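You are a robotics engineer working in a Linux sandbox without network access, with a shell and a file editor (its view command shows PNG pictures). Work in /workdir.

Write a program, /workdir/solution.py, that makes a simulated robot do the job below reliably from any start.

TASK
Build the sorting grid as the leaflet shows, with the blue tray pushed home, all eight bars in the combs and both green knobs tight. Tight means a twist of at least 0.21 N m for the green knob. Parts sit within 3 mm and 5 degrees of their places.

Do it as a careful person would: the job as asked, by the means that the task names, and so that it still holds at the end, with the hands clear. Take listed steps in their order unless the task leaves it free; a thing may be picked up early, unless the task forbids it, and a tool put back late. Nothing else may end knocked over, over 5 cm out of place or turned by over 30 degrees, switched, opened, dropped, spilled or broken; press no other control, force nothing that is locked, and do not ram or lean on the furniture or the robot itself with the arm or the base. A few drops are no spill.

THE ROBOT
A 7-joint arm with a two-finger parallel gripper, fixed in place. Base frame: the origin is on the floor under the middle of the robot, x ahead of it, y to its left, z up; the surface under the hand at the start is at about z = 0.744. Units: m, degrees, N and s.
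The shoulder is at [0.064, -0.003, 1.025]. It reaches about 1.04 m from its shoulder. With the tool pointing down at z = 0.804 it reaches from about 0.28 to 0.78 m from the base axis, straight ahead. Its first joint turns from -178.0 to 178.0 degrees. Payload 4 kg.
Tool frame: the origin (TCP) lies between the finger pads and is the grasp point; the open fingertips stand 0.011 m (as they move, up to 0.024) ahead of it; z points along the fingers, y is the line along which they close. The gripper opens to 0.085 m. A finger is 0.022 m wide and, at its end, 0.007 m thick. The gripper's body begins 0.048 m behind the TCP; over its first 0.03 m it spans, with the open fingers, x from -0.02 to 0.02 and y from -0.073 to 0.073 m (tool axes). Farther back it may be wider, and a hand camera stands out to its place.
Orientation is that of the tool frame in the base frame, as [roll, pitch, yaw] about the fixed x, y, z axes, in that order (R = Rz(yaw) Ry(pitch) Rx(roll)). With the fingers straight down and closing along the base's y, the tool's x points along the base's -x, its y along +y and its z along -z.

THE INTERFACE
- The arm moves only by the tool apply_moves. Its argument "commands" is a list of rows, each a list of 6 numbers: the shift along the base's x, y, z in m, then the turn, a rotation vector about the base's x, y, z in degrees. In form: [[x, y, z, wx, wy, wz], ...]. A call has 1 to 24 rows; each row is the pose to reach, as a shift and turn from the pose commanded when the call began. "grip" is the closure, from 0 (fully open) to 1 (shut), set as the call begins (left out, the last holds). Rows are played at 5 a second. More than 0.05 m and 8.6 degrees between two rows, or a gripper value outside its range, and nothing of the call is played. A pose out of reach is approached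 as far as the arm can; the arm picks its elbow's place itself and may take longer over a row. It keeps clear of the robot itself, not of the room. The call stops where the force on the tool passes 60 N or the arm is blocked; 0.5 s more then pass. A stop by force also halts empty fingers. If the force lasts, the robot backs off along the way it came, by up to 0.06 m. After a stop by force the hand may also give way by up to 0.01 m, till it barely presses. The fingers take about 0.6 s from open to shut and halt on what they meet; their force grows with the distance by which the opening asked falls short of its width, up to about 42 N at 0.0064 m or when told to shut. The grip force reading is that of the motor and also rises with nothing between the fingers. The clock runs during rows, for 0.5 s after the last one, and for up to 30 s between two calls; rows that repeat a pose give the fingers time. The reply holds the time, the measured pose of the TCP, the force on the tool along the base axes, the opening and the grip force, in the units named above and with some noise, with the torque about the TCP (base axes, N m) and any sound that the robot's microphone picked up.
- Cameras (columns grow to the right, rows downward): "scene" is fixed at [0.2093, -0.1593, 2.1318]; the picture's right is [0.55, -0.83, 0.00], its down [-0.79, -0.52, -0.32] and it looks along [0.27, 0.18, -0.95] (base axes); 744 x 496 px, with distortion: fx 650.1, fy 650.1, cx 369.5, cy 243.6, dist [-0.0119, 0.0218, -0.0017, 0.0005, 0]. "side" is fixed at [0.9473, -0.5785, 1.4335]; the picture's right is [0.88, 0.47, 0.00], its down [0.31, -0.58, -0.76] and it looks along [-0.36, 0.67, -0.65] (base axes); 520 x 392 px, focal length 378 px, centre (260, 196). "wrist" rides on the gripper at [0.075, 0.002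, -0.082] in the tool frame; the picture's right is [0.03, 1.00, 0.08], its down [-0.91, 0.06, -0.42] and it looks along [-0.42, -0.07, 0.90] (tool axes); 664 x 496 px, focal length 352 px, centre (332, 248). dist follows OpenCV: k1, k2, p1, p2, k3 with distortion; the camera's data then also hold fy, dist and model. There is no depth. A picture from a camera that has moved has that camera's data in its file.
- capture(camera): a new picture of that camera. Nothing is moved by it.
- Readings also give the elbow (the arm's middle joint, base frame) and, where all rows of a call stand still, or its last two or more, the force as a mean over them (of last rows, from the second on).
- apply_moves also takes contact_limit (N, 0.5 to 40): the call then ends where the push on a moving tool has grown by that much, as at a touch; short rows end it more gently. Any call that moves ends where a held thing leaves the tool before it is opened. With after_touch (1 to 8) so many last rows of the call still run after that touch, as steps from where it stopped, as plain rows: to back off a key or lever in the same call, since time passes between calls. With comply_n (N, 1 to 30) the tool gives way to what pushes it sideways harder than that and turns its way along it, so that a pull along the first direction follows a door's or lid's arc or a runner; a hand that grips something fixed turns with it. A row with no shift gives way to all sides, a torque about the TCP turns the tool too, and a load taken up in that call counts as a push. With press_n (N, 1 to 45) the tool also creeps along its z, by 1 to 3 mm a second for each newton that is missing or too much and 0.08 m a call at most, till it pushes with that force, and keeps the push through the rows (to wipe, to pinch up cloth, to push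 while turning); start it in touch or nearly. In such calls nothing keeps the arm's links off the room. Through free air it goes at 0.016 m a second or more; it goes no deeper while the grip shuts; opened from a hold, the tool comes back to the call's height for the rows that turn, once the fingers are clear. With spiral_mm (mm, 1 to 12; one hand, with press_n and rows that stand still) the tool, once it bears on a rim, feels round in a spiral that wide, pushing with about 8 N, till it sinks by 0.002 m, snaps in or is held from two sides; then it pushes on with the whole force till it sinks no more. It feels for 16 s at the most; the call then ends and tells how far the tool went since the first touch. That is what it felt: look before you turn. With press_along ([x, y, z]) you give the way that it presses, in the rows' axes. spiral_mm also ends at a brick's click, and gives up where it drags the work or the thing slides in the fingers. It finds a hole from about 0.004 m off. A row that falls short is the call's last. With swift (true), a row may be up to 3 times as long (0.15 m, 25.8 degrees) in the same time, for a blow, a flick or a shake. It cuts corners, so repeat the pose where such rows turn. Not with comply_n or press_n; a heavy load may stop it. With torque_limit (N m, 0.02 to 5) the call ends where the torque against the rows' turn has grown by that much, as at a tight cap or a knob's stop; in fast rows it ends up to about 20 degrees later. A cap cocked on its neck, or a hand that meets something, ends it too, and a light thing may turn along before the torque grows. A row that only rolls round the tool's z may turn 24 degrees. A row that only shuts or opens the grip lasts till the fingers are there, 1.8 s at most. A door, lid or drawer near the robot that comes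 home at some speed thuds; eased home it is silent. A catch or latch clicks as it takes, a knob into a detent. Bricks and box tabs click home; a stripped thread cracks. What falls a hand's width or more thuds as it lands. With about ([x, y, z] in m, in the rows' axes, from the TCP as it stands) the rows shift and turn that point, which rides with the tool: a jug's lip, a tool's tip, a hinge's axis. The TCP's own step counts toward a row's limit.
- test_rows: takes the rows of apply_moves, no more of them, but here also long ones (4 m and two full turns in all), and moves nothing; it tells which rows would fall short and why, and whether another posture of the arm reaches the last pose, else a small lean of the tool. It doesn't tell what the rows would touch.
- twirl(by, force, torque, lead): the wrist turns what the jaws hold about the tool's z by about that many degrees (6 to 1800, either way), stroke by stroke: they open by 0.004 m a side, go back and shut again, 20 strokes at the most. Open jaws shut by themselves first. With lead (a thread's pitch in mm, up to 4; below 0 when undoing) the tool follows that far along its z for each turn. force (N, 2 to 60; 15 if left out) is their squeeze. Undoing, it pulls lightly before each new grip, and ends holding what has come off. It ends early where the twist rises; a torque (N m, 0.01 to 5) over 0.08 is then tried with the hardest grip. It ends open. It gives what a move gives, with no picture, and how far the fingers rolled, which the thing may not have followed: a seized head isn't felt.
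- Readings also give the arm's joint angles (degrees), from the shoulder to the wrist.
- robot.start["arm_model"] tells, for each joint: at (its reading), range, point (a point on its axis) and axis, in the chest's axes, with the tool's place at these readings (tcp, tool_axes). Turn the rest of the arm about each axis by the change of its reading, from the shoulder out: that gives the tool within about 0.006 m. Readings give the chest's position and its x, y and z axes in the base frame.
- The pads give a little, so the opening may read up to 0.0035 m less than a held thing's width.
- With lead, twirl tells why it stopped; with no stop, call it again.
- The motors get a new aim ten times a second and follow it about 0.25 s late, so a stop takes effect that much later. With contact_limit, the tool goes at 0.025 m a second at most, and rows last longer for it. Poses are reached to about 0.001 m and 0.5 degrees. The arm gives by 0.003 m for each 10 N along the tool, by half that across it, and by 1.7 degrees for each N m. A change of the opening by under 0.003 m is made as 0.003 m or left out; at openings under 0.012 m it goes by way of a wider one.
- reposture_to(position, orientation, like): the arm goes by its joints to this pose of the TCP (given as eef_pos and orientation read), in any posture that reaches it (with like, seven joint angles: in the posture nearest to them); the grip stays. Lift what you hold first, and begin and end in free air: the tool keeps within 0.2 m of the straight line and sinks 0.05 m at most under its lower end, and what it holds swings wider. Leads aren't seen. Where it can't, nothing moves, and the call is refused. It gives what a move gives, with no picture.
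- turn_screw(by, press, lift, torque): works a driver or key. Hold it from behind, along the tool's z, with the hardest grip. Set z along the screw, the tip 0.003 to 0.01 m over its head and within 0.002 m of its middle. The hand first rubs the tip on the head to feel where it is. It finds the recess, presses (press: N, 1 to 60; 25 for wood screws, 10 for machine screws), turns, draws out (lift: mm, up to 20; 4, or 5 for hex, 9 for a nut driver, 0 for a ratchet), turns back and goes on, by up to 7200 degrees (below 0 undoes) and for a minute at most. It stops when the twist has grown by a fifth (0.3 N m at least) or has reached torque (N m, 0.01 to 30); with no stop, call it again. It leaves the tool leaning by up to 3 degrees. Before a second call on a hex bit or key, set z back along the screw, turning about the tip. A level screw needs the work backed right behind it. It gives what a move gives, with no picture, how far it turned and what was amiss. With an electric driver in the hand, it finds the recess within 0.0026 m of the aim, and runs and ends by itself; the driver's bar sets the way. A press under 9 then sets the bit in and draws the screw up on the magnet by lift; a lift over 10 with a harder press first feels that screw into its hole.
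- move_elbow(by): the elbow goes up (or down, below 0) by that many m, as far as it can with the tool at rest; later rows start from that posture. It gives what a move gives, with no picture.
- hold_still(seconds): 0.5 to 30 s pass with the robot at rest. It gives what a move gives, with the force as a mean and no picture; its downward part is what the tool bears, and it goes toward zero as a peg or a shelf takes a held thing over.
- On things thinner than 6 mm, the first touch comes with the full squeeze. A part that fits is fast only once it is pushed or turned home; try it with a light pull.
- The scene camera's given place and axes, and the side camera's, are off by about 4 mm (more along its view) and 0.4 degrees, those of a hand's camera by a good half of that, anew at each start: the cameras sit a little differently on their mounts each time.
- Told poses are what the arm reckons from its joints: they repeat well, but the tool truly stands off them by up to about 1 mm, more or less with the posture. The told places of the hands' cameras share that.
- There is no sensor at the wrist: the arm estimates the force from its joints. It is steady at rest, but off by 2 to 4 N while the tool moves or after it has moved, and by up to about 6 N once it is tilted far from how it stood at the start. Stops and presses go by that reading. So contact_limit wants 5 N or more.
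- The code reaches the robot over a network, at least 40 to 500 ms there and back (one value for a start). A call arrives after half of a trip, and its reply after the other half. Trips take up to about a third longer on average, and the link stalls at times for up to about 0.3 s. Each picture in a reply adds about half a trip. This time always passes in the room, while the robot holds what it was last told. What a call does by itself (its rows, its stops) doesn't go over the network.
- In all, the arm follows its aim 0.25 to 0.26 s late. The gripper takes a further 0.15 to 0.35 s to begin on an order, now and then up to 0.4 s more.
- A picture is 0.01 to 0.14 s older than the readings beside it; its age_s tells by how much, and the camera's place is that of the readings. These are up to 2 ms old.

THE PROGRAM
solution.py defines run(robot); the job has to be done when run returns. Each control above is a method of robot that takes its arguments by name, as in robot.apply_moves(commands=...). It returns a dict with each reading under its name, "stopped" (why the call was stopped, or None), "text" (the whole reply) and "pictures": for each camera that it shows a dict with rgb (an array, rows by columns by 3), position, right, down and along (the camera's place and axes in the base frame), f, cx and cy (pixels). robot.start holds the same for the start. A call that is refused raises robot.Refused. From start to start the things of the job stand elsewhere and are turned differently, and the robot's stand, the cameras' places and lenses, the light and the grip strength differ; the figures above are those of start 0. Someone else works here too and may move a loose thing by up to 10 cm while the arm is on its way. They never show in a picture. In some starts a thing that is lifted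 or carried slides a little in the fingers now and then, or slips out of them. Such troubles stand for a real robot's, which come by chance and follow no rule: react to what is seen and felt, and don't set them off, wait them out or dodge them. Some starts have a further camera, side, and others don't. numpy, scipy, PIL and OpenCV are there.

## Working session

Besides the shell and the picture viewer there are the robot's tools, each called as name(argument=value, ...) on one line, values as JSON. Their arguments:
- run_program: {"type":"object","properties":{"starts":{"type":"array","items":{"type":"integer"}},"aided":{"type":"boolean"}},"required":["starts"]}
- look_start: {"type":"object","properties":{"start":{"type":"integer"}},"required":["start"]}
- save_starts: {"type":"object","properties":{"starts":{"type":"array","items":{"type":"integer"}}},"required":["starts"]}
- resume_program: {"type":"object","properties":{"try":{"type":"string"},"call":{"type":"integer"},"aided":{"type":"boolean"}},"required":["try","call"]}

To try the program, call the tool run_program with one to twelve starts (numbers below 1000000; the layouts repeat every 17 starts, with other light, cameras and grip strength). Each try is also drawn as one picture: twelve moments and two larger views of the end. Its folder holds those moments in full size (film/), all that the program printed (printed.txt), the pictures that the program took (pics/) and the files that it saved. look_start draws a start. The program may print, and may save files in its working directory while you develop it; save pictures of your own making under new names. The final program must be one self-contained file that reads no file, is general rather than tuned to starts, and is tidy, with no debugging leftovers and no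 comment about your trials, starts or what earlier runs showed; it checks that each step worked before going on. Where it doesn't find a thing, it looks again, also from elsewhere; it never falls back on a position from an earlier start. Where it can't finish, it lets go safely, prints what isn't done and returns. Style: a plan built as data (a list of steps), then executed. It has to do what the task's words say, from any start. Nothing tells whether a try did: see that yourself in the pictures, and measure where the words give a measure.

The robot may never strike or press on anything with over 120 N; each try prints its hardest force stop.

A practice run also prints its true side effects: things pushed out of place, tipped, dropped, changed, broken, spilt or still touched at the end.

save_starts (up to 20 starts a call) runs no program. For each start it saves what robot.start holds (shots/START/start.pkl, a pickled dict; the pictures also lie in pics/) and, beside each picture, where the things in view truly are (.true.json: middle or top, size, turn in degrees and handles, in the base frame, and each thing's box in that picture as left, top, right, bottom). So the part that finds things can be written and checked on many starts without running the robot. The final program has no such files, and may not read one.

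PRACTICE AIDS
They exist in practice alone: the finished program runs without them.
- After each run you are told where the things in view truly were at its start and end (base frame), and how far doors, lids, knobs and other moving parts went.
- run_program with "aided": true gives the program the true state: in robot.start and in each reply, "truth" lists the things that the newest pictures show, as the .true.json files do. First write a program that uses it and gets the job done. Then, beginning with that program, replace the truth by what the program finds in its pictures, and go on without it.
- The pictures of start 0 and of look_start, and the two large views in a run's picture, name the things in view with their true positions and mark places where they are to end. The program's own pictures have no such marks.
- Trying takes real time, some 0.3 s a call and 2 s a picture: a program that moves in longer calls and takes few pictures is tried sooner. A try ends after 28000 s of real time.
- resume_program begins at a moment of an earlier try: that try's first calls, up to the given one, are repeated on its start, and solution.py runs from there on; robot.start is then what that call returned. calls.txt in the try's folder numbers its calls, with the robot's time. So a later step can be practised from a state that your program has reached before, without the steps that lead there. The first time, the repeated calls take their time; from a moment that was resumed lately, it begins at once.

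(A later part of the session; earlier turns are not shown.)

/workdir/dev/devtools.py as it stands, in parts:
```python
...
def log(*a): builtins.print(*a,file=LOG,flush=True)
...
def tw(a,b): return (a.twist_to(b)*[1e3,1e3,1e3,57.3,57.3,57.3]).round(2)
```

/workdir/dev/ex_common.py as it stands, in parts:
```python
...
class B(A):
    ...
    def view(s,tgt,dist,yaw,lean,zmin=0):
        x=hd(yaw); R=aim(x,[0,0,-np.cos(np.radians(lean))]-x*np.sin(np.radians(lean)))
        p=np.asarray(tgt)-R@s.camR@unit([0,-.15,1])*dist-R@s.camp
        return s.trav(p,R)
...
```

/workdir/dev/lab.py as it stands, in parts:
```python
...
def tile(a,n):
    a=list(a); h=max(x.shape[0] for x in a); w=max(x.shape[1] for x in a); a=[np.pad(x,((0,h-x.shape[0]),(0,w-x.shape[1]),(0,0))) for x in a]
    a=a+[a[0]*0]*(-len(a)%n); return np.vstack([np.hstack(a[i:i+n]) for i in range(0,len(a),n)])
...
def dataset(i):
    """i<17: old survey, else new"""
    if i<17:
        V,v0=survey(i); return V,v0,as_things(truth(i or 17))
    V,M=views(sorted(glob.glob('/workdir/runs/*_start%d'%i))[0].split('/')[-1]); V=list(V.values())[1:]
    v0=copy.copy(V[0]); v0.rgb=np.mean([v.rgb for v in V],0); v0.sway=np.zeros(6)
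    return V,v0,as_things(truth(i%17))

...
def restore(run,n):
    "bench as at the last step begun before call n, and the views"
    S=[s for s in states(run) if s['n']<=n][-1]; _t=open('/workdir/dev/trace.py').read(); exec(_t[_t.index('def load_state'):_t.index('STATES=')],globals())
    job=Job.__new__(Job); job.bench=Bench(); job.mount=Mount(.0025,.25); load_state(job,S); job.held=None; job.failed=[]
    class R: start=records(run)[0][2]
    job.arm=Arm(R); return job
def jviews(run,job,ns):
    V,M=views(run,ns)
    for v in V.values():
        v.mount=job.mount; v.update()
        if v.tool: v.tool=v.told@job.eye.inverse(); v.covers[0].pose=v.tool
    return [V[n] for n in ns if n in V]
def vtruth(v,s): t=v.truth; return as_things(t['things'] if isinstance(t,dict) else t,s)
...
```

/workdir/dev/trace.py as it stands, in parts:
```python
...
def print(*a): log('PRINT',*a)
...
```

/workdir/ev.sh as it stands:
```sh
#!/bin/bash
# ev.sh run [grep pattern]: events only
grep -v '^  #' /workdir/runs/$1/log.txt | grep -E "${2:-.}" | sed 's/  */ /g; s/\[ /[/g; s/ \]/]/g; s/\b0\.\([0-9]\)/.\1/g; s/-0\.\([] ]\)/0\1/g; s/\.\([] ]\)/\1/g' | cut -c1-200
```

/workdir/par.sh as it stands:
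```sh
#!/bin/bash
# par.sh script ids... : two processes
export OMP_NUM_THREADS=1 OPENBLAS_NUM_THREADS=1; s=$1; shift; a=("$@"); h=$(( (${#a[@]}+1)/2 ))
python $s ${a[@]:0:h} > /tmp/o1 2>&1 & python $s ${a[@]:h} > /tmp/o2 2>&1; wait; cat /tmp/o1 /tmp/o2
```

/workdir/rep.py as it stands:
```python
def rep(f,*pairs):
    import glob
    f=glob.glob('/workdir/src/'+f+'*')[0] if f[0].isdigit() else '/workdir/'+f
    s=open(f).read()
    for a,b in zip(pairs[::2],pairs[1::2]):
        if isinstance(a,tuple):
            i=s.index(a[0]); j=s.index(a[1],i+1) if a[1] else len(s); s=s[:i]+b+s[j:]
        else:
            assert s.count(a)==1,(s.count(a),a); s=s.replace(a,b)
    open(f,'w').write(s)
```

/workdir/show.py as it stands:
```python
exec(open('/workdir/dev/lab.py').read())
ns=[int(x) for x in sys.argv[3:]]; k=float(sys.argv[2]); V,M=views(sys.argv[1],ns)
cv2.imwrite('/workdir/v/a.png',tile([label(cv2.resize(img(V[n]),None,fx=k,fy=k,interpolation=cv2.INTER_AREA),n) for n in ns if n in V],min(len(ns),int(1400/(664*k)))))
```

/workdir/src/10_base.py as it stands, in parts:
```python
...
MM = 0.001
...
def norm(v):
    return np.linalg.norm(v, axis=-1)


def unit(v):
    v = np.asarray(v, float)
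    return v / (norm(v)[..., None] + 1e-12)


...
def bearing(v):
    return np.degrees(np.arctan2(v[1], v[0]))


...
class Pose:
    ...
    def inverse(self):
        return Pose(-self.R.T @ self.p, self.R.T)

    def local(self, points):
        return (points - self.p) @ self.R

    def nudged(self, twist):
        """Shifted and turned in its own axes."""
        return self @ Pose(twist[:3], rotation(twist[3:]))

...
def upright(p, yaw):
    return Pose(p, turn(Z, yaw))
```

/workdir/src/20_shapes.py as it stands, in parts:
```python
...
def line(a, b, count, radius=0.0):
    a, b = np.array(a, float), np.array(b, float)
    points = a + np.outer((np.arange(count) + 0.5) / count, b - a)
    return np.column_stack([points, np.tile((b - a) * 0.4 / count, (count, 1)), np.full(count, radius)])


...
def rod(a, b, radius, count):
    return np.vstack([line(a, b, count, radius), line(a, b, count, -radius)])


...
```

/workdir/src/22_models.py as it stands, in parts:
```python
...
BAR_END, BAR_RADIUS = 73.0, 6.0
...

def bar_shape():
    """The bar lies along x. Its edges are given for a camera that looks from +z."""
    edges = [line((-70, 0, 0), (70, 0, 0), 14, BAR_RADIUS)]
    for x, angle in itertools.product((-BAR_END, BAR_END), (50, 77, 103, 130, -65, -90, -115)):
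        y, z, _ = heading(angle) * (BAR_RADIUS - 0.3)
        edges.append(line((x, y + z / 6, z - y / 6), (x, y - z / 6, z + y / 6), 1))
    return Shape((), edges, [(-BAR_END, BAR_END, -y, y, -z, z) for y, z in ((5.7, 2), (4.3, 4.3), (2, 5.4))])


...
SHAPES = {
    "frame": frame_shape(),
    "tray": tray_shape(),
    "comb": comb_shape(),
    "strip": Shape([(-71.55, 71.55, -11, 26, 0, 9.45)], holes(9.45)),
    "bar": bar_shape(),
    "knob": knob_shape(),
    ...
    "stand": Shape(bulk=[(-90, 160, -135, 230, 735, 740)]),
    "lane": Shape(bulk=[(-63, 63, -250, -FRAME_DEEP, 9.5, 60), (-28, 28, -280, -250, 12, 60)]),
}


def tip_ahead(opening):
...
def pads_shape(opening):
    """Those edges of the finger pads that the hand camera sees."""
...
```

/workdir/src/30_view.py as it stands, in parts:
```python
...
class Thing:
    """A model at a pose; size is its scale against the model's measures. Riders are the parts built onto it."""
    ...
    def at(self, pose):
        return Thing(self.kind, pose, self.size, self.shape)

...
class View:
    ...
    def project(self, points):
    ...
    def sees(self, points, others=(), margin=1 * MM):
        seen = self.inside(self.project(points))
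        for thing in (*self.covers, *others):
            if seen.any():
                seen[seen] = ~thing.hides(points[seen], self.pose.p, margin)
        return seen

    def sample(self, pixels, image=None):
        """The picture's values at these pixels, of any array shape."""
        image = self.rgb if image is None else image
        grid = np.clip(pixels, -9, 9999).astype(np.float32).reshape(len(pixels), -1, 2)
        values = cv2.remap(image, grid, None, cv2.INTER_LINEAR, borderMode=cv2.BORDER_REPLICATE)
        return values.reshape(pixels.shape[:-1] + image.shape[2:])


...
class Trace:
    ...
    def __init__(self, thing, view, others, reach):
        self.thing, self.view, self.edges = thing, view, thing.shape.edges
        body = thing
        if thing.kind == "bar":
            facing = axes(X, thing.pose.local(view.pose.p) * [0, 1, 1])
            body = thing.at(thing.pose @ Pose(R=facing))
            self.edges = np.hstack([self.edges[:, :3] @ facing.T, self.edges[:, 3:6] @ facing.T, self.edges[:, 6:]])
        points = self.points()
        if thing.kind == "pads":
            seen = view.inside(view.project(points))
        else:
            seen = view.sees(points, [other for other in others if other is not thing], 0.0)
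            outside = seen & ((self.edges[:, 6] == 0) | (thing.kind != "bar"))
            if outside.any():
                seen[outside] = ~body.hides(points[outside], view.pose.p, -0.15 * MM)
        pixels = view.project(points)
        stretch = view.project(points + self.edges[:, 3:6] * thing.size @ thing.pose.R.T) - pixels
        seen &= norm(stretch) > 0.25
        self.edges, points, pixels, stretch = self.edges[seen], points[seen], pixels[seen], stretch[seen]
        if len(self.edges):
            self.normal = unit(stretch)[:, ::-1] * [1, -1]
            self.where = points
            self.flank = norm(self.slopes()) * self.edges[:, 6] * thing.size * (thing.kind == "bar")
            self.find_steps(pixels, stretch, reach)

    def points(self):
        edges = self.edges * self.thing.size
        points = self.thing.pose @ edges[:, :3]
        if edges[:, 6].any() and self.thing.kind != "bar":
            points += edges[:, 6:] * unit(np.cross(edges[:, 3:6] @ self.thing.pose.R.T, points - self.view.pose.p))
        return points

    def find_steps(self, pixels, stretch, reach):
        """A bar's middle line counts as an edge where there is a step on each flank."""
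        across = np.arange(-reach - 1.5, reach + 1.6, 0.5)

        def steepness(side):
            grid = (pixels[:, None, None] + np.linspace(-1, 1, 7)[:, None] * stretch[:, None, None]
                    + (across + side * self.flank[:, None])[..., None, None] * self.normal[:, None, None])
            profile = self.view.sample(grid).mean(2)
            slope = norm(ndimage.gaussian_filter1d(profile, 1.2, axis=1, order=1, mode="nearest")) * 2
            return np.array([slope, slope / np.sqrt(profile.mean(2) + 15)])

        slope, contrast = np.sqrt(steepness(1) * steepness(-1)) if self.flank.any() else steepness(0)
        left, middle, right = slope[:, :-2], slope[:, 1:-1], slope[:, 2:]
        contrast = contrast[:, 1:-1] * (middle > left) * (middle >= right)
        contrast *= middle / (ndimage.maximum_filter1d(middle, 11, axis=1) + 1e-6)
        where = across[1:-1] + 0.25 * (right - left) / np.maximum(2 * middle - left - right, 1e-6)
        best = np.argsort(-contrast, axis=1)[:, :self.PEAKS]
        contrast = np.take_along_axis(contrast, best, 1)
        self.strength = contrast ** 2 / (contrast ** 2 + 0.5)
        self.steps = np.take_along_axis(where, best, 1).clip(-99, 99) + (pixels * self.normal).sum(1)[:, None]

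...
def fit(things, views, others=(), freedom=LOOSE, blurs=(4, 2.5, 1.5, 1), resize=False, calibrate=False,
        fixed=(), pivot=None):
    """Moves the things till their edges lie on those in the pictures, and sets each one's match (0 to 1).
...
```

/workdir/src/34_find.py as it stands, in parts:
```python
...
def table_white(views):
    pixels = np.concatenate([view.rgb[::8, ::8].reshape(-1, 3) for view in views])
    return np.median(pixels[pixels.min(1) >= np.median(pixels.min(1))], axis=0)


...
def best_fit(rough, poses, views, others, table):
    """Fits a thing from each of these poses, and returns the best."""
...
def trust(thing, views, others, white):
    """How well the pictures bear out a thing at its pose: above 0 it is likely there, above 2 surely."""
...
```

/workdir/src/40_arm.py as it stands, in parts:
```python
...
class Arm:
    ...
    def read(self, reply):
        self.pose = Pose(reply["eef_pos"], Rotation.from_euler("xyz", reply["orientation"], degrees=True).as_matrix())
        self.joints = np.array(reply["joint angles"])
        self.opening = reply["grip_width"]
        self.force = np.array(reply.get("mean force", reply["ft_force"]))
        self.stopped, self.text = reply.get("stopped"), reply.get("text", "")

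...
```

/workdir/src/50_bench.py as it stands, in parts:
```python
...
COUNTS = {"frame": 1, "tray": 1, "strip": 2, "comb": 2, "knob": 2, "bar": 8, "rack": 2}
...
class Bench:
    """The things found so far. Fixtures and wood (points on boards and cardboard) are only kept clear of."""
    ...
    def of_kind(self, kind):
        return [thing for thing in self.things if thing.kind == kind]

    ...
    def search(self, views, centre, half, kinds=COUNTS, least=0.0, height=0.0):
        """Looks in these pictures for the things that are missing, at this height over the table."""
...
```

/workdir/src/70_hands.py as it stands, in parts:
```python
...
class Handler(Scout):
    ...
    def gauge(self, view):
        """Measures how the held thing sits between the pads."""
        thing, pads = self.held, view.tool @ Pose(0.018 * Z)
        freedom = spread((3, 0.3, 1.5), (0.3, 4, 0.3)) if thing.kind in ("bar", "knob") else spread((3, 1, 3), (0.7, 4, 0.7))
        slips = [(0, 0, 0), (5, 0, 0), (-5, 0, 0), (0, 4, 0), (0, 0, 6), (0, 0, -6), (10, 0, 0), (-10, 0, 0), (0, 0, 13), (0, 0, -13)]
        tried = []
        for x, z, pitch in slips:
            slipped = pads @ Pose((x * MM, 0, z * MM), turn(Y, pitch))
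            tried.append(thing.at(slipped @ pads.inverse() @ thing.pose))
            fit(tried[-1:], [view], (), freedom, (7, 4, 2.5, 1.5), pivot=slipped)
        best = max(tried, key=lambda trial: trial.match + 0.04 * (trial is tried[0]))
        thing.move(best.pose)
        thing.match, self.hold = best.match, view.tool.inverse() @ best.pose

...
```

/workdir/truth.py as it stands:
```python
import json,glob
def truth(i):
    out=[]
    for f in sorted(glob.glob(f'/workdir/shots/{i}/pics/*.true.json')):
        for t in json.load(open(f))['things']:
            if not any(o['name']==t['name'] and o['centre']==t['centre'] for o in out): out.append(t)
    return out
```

View /workdir/v/a.png

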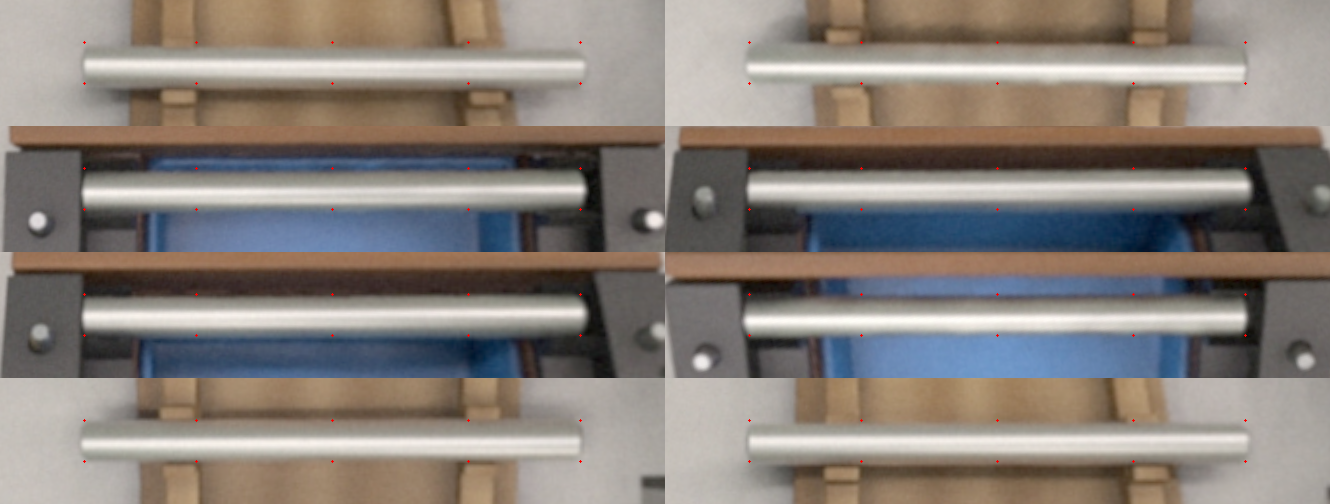

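```bash
cd /workdir && cat > /tmp/a.py <<'E'
exec(open('/workdir/dev/lab.py').read())
ims=[]
for i in (35,36,38,39,40,41,10,12):
    V,v0,T=dataset(i); U=[t.at(t.pose) for t in T]; big=[t for t in U if t.kind in('frame','tray','comb','strip')]
    fit(big,V,big,calibrate=True,fixed=[(Thing('pads',v0.tool,shape=pads_shape(v0.opening)),v0)],blurs=(8,5,3,2,1))
    off=np.median([u.pose.p-t.pose.p for u,t in zip(U,T) if u in big],0); rows=[]
    for t in T:
        if t.kind!='bar' or min(abs(t.pose.p[2]-T[0].pose.p[2]-h*t.size) for h in (.006,.0225))>.0016: continue
        t.pose+=off
        for v in V:
            P=t.pose@np.outer(np.linspace(-.05,.05,21),X)
            if not v.sees(P,[o for o in T if o is not t]).all(): continue
            w=v.pose.p-t.pose.p; n=unit(np.cross(w,t.pose.x)); a=np.degrees(np.arctan2(w@t.pose.y,w[2])); b=np.degrees(np.arcsin(unit(w)@t.pose.x))
            if abs(a)>45: continue
            pr=v.sample(v.project(P[:,None]+n*np.linspace(-.011,.011,88)[:,None]*t.size)).mean(0); rows.append((abs(b)>22,a,pr))
    im=np.zeros((460,176,3),np.uint8)
    for b,a,pr in rows: im[int(230+a*5)-2:int(230+a*5)+3,88*b:88*b+86]=pr[:86,::-1]
    im[::10,[20,44,68,108,132,156]]=(0,0,255); ims.append(im)
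cv2.imwrite('v/a.png',tile(ims,8))
E
python /tmp/a.py
```

```text
(no output)
```

View /workdir/v/a.png

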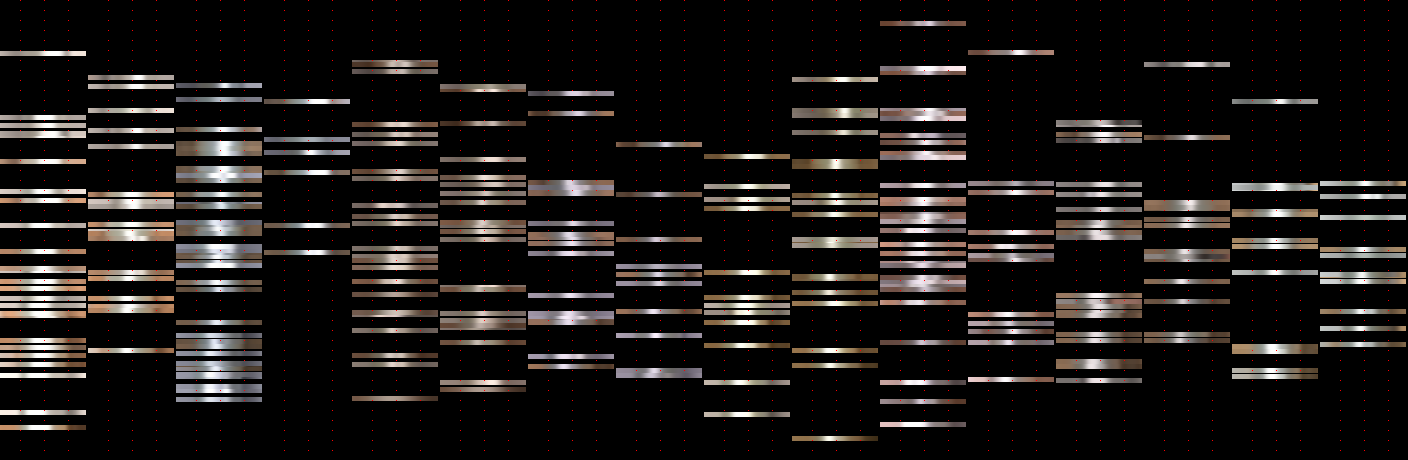

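```bash
cd /workdir && python - <<'E'
s=open('/tmp/a.py').read()
s=s[:s.index('    im=np.zeros')]+'''    R=[]
    for b,a,pr in rows:
        L=ndimage.gaussian_filter1d(np.log(pr.min(1)+4),3); sc=(L-np.maximum(np.roll(L,14),np.roll(L,-14)))[24:64]; R.append((np.sin(np.radians(a)),(sc.argmax()+24-43.5)*22/87,sc.max()))
    R=np.array(R); c=np.polyfit(R[:,0],R[:,1],1); print(i,c,(R[:,1]-np.polyval(c,R[:,0])).std().round(2),np.percentile(R[:,2],[0,10,50]))
'''
exec(s)
E
grep -E "capture|gauge bar" runs/015_start3/log.txt | grep -B1 "gauge bar" | grep capture | awk '{printf "%s ",$2}'; python show.py 015_start3 .7 176 178 180
```

```text
35 [-2.85  0.07] 0.46 [0.21 0.28 0.39]
36 [-2.98  0.24] 0.51 [0.18 0.3  0.46]
38 [-1.85  0.17] 0.91 [0.16 0.26 0.44]
39 [-3.17  0.09] 0.47 [0.22 0.29 0.51]
40 [-3.05 -0.05] 0.64 [0.47 0.49 0.6 ]
41 [-2.01 -0.17] 1.03 [0.06 0.25 0.44]
10 [-2.98 -0.03] 0.58 [0.34 0.45 0.58]
12 [-2.08 -0.02] 0.43 [0.16 0.35 0.5 ]
177 179 181 212 214 216 243 245 247 274 276 278 Traceback (most recent call last):
  File "/workdir/show.py", line 3, in <module>
    cv2.imwrite('/workdir/v/a.png',tile([label(cv2.resize(img(V[n]),None,fx=k,fy=k,interpolation=cv2.INTER_AREA),n) for n in ns if n in V],min(len(ns),int(1400/(664*k)))))
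                                   ~~~~^^^^^^^^^^^^^^^^^^^^^^^^^^^^^^^^^^^^^^^^^^^^^^^^^^^^^^^^^^^^^^^^^^^^^^^^^^^^^^^^^^^^^^^^^^^^^^^^^^^^^^^^^^^^^^^^^^^^^^^^^^^^^^^^^^^
  File "<string>", line 31, in tile
ValueError: max() iterable argument is empty
```

View /workdir/v/a.png

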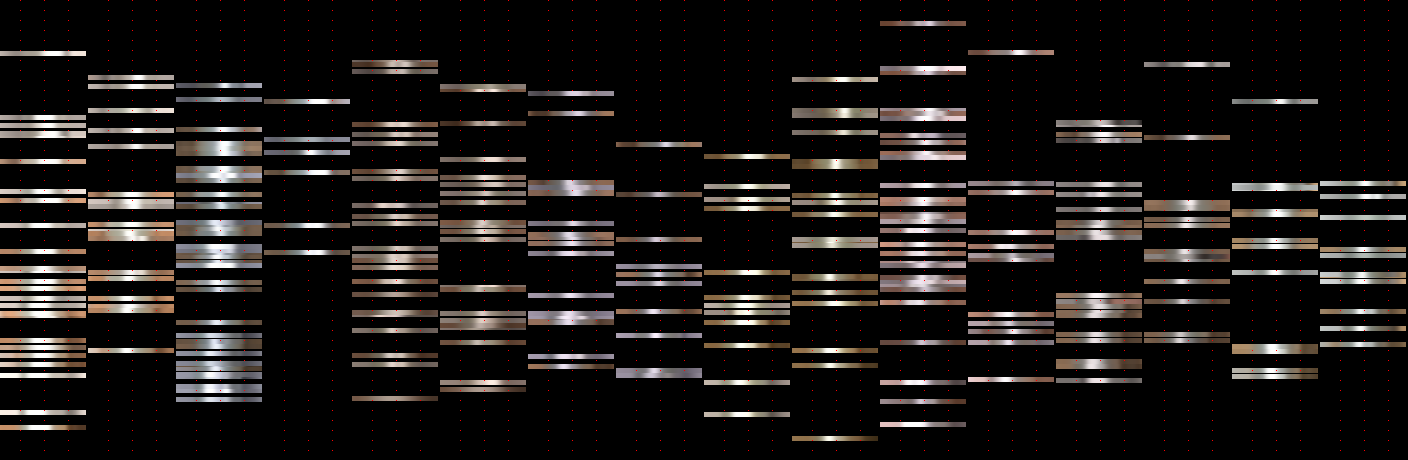

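```bash
cd /workdir && python show.py 015_start3 .7 177 179 181
```

```text
(no output)
```

View /workdir/v/a.png

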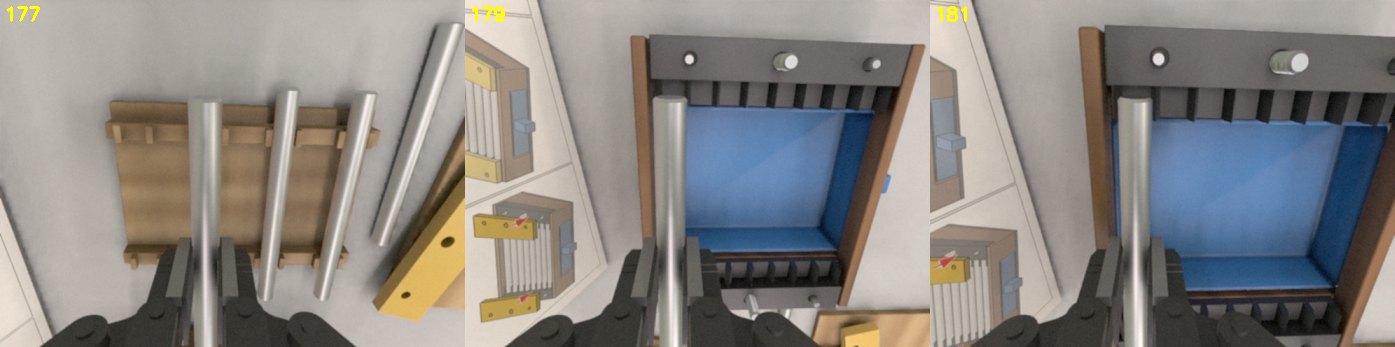

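```bash
cd /workdir && python - <<'E'
from rep import rep
rep('22','''def bar_shape():
    """The bar lies along x. Its edges are given for a camera that looks from +z."""
    edges = [line((-70, 0, 0), (70, 0, 0), 14, BAR_RADIUS)]''','''def bar_shape(along):
    """The bar lies along x. Its ends are given for a camera that looks from +z."""
    edges = [along]''','''    "bar": bar_shape(),''','''    "bar": bar_shape(line((-68, 0, 0), (68, 0, 0), 14, BAR_RADIUS)),''','''12, 60)]),
}
''','''12, 60)]),
}
HELD_BAR = bar_shape(rod((-71, 0, 0), (71, 0, 0), BAR_RADIUS, 24))     # only so near do its flanks show sharply
''')
rep('30','''        body = thing
''','''        self.shiny, body = thing.shape is SHAPES["bar"], thing
''',''' * thing.size * (thing.kind == "bar")''',''' * thing.size * self.shiny''','''        if edges[:, 6].any() and self.thing.kind != "bar":
''','''        if self.shiny:
            points += 0.45 * edges[:, 6:] * Z
        elif edges[:, 6].any():
''',('''        """A bar's middle line''','''        left, middle, right'''),'''        """A bar mirrors its surroundings, so the streak of light along its top stands in for its flanks."""
        across = np.arange(-reach - 1.5, reach + 1.6, 0.5)

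        def profile(aside, order):
            grid = (pixels[:, None, None] + np.linspace(-1, 1, 7)[:, None] * stretch[:, None, None]
                    + (across + aside * self.flank[:, None])[..., None, None] * self.normal[:, None, None])
            colours = self.view.sample(grid).mean(2)
            return colours, ndimage.gaussian_filter1d(colours, 1.2 if order else 2.5, axis=1, order=order, mode="nearest")

        colours, change = profile(0, 1)
        slope = 2 * norm(change)
        contrast = slope / np.sqrt(colours.mean(2) + 15)
        streak = self.flank > 0
        if streak.any():
            middle, *flanks = (np.log(profile(aside, 0)[1][streak].min(2) + 4) for aside in (0, -0.6, 0.6))
            slope[streak] = contrast[streak] = 5 * np.maximum(middle - np.maximum(*flanks), 0)
''')
rep('70','''            tried.append(thing.at(slipped @ pads.inverse() @ thing.pose))
''','''            tried.append(Thing(thing.kind, slipped @ pads.inverse() @ thing.pose, thing.size, HELD_BAR if thing.kind == "bar" else None))
''')
E
cat > dev/t_bar.py <<'E'
exec(open('/workdir/dev/lab.py').read())
import re
run=sys.argv[1]; L=open(f'runs/{run}/log.txt').read().split('\n'); caps=[]
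for l in L:
    if 'capture' in l: caps.append(int(l.split()[1]))
    if l.startswith('measure bar'):
        job=restore(run,caps[-1]); b=job.bench; V=jviews(run,job,caps[-2:]); p=np.array(re.findall(r'\((-?\d+),(-?\d+)',l)[0],float)*MM
        t=min((t for t in vtruth(V[1],b.size) if t.kind=='bar'),key=lambda t:norm(t.pose.p[:2]-p)); O=[o for o in b.things if o.kind!='bar']
        r=t.at(t.pose.nudged(np.array([.002,.002,-.003,0,.02,.02]))); u=best_fit(r,[r.pose],V,O,b.table); print('lying',tw(t.pose,u.pose),'%.2f %.1f'%(u.match,trust(u,V,O,b.white)))
    if l.startswith('gauge bar'):
        job=restore(run,caps[-1]); b=job.bench; v,=jviews(run,job,caps[-1:]); t=min((t for t in vtruth(v,b.size) if t.kind=='bar'),key=lambda t:norm(t.pose.p-v.tool.p))
        job.held=t.at(upright(t.pose.p+np.array([.5,.3,.5])*MM,bearing(v.tool.x))); p0=job.held.pose; job.gauge(v); print('   held',tw(p0,job.held.pose),'%.2f'%job.held.match)
E
python dev/t_bar.py 015_start3; cat > dev/t_det4.py <<'E'
exec(open('/workdir/dev/lab.py').read())
for i in map(int,sys.argv[1:]):
    V,v0,T=dataset(i); b=Bench(); b.things=[t.at(t.pose) for t in T if t.kind in('frame','tray','comb','strip')]; b.frame=b.things[0]
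    fit(b.things,V,b.things,calibrate=True,resize=True,fixed=[(Thing('pads',v0.tool,shape=pads_shape(v0.opening)),v0)],blurs=(8,5,3,2,1)); b.table,b.size=b.frame.pose.p[2],b.frame.size
    b.white=table_white(V); COUNTS['bar']=9; b.search(V,b.frame.pose.p,.64,['bar'],-3); out=[]
    for u in b.of_kind('bar'):
        e=min((u.pose.local(t.pose.p)*1e3 for t in T if t.kind=='bar'),key=norm); out.append('%.1f:%.0f'%(u.trust,e[np.abs(e).argmax()]))
    print(i,*out)
E
./par.sh dev/t_det4.py 35 36 38 39 40 41 9 10 11 12 13 14 15 16; ./ev.sh 015_start4 | head -40
```

```text
lying [-0.77  1.07 -1.25  0.   -0.02  0.44] 0.68 3.8
   held [-1.52 -0.03 -0.76  0.    1.14 -0.09] 0.63
   held [-0.06  0.09 -0.24 -0.   -0.31 -0.08] 0.74
   held [-0.54 -0.05 -0.64  0.   -0.35 -0.08] 0.72
lying [-0.13  0.62 -0.79 -0.02  1.19 -0.74] 0.72 4.6
lying [-1.51  0.46 -0.41  0.   -0.47 -0.41] 0.80 2.1
lying [-0.91  0.21 -1.51 -0.    0.3   0.01] 0.69 4.1
   held [-0.07 -0.18 -0.49 -0.    2.07 -0.11] 0.59
   held [ 0.27  0.09 -0.56 -0.    5.11 -0.06] 0.71
   held [ 0.21  0.31 -0.57 -0.   -0.61  0.01] 0.70
lying [-0.28  0.08 -0.27 -0.02  0.57 -1.09] 0.71 3.2
lying [-0.48  0.42 -0.11 -0.01 -0.1  -0.71] 0.72 4.2
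   held [ 0.22 -0.14 -1.89 -0.    1.11 -0.05] 0.65
   held [-0.43  0.02 -0.76 -0.   -0.52 -0.1 ] 0.72
   held [ 0.03 -0.18 -0.94 -0.   -0.19 -0.13] 0.69
lying [-0.04  1.04  0.29 -0.02  0.99 -0.78] 0.69 3.5
lying [-0.12  0.01 -0.43 -0.01  0.03 -0.61] 0.72 3.4
   held [-0.18 -0.17 -1.19 -0.01 -0.07 -0.14] 0.68
   held [ 0.01  0.32 -0.55  0.01 -0.32 -0.06] 0.70
   held [-0.22  0.36 -0.45  0.01 -0.54 -0.03] 0.69
lying [ 0.21 -0.13  0.04 -0.02  1.48 -0.82] 0.67 3.3
35 4.1:-1 4.1:-1 4.1:1 4.0:1 3.9:-1 3.7:1 3.3:-1 3.0:-1 1.6:-198
36 5.2:-1 4.9:-0 4.7:0 4.6:-1 4.6:-1 4.4:-1 4.1:-2 3.6:-1 0.1:-233
38 4.9:1 4.7:-1 4.4:1 4.1:-2 3.9:-1 3.8:-1 3.8:-1 3.0:-1 -1.0:-202
39 5.3:-1 5.2:1 5.1:1 5.0:-1 5.0:1 4.9:-0 4.8:1 4.5:-1 1.5:-103
40 4.8:2 4.7:2 4.6:-1 4.1:1 3.8:1 3.8:0 3.6:1 1.2:-105 -0.5:252
41 4.8:2 4.6:1 4.6:1 4.4:1 3.5:-2 3.3:1 2.6:1 0.3:14 -1.9:275
9 5.0:1 4.9:2 4.9:1 4.9:1 4.8:1 4.6:1 4.6:-2 4.4:-2
10 4.6:-0 4.3:0 4.3:-1 4.1:-0 4.1:-0 3.7:-1 3.7:1 3.2:-0 1.4:-298
11 4.8:1 4.6:2 4.4:1 4.2:1 4.1:1 3.9:1 3.8:1 2.7:-1 -1.1:203
12 5.1:2 5.1:1 5.0:1 4.8:1 4.6:1 4.1:-1 3.9:1 3.3:1 -2.2:250
13 4.8:1 4.8:2 4.5:2 4.4:-1 4.0:2 3.9:1 2.9:-2 1.9:2 -2.7:-98
14 4.4:1 4.4:1 4.2:0 4.1:-0 3.8:1 3.3:1 3.0:1 1.5:1
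15 4.8:1 4.4:1 4.4:2 4.3:1 4.2:-2 3.7:2 3.7:1 3.2:-2 1.8:-71
16 4.7:-2 4.7:-2 4.5:1 4.3:1 4.3:-1 4.2:1 4.0:-2 3.7:-1 -2.6:-166
===== find the parts #1 t0/1
calib size 1.0542 table .7408 match .75 [-2.04 -.09 -2.15 .04 -.03 -.21] err[-.1 .3 -1.5] 6
leaflets ([-.23, .24], '.50', '[-.05 -.15 0]')
survey t4.1 s4.9 s3.6 c5.3 c4.9 k4.6 k4.4 b4.4 b3.5 b3.0 b2.8 b1.8 b1.8 b1.6 b0.6 r1.6 r1.5 
===== slide the tray into the frame #58 t125/105
frame goal [0 0 180] cpu0.5
grasp frame cost .1 open 52 tips [83 0 17] pitch 0 roll 0 r .61 cpu0.1
gauge frame [-1.7 -1.3 -4.9 -1.3 -.2 .1] m0.43 err[1.8 .8 -16.6] tilt11
PRINT Trouble: the frame met something while it was turned
let go frame [-8.6 17.4 -14.8]
frame [1.2 -11.2 -19.2 12] m0.71 err[.4 .2 -1.7]
frame goal [12 12 -66] cpu0.4
measure tray(460,125,-3.1|39)t-2.6 GONE [-4 8.2 -2.9 -.4 -6.3 .6] err[-17.8 2.9 5.6]
PRINT Trouble: the tray is no longer there
frame [.8 -.3 -.4 0] m0.64 err[-.3 .5 -1.3]
frame goal [0 0 -66] cpu0.4
grasp frame cost .3 open 52 tips [-83 0 17] pitch 0 roll -0 r .59 cpu0.0
gauge frame [1.4 -.1 -8.2 -.3 1.3 0] m0.51 err[-2.3 0 -17.2] tilt14
let go frame [5.8 4.3 -1.1]
frame [-8.6 -4.4 -36.2 .1] m0.74 err[.4 .3 -1.6]
frame goal [0 0 0] cpu0.0
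measure bar(435,268,1.9|47)t1.6 ok [-.6 1.7 -2.3 0 -2.7 1] err[.7 -1.2 4.3] tilt31
grasp NONE bar(435,268,1.9|47)t1.6 cpu99.3
PRINT Trouble: the hand can't get at the bar
frame [.2 .1 .2 0] m0.69 err[.3 .1 -1.8]
frame goal [0 0 0] cpu0.0
+found tray(436,110,.5|39)t4.0 err[-.8 .6 -.1]
measure tray(437,109,-.5|40)t3.8 ok [-.1 -1.2 -1 -.4 0 .2] err[-.7 1.7 .9]
grasp tray cost .3 open 30 tips [0 -97 11] pitch 0 roll -0 r .39 cpu0.0
gauge tray [.5 1.2 -.5 .6 -.3 -.5] m0.56 err[-1.1 -.9 1.5]
gauge tray [.1 -1.3 -5.4 -3.9 -.1 -.1] m0.52 err[-.3 -1.8 2] tilt2
sight frame [0 0 0 0] m0.69 err[.3 .1 -1.8]
gauge tray [-.4 -1.7 -6.9 -4 0 .4] m0.53 err[0 -.7 2.7] tilt3
sight frame [0 0 0 0] m0.69 err[.3 .1 -1.8]
gauge tray [-.3 -.1 -.4 -.2 -.1 .1] m0.54 err[0 -1.3 2.1] tilt2
sight frame [0 0 0 0] m0.69 err[.3 .1 -1.8]
let go tray [.5 -158.5 9.9]
frame [-.1 .3 .5 0] m0.61 err[.3 -.1 -2.3]
measure tray(443,174,7.5|-67)t0.6 ok [-1.4 -1.6 -3.2 -.2 7.1 -.7] err[.8 .4 -.9] tilt6
frame [-.3 -.2 -.3 0] m0.66 err[.7 .1 -2]
```

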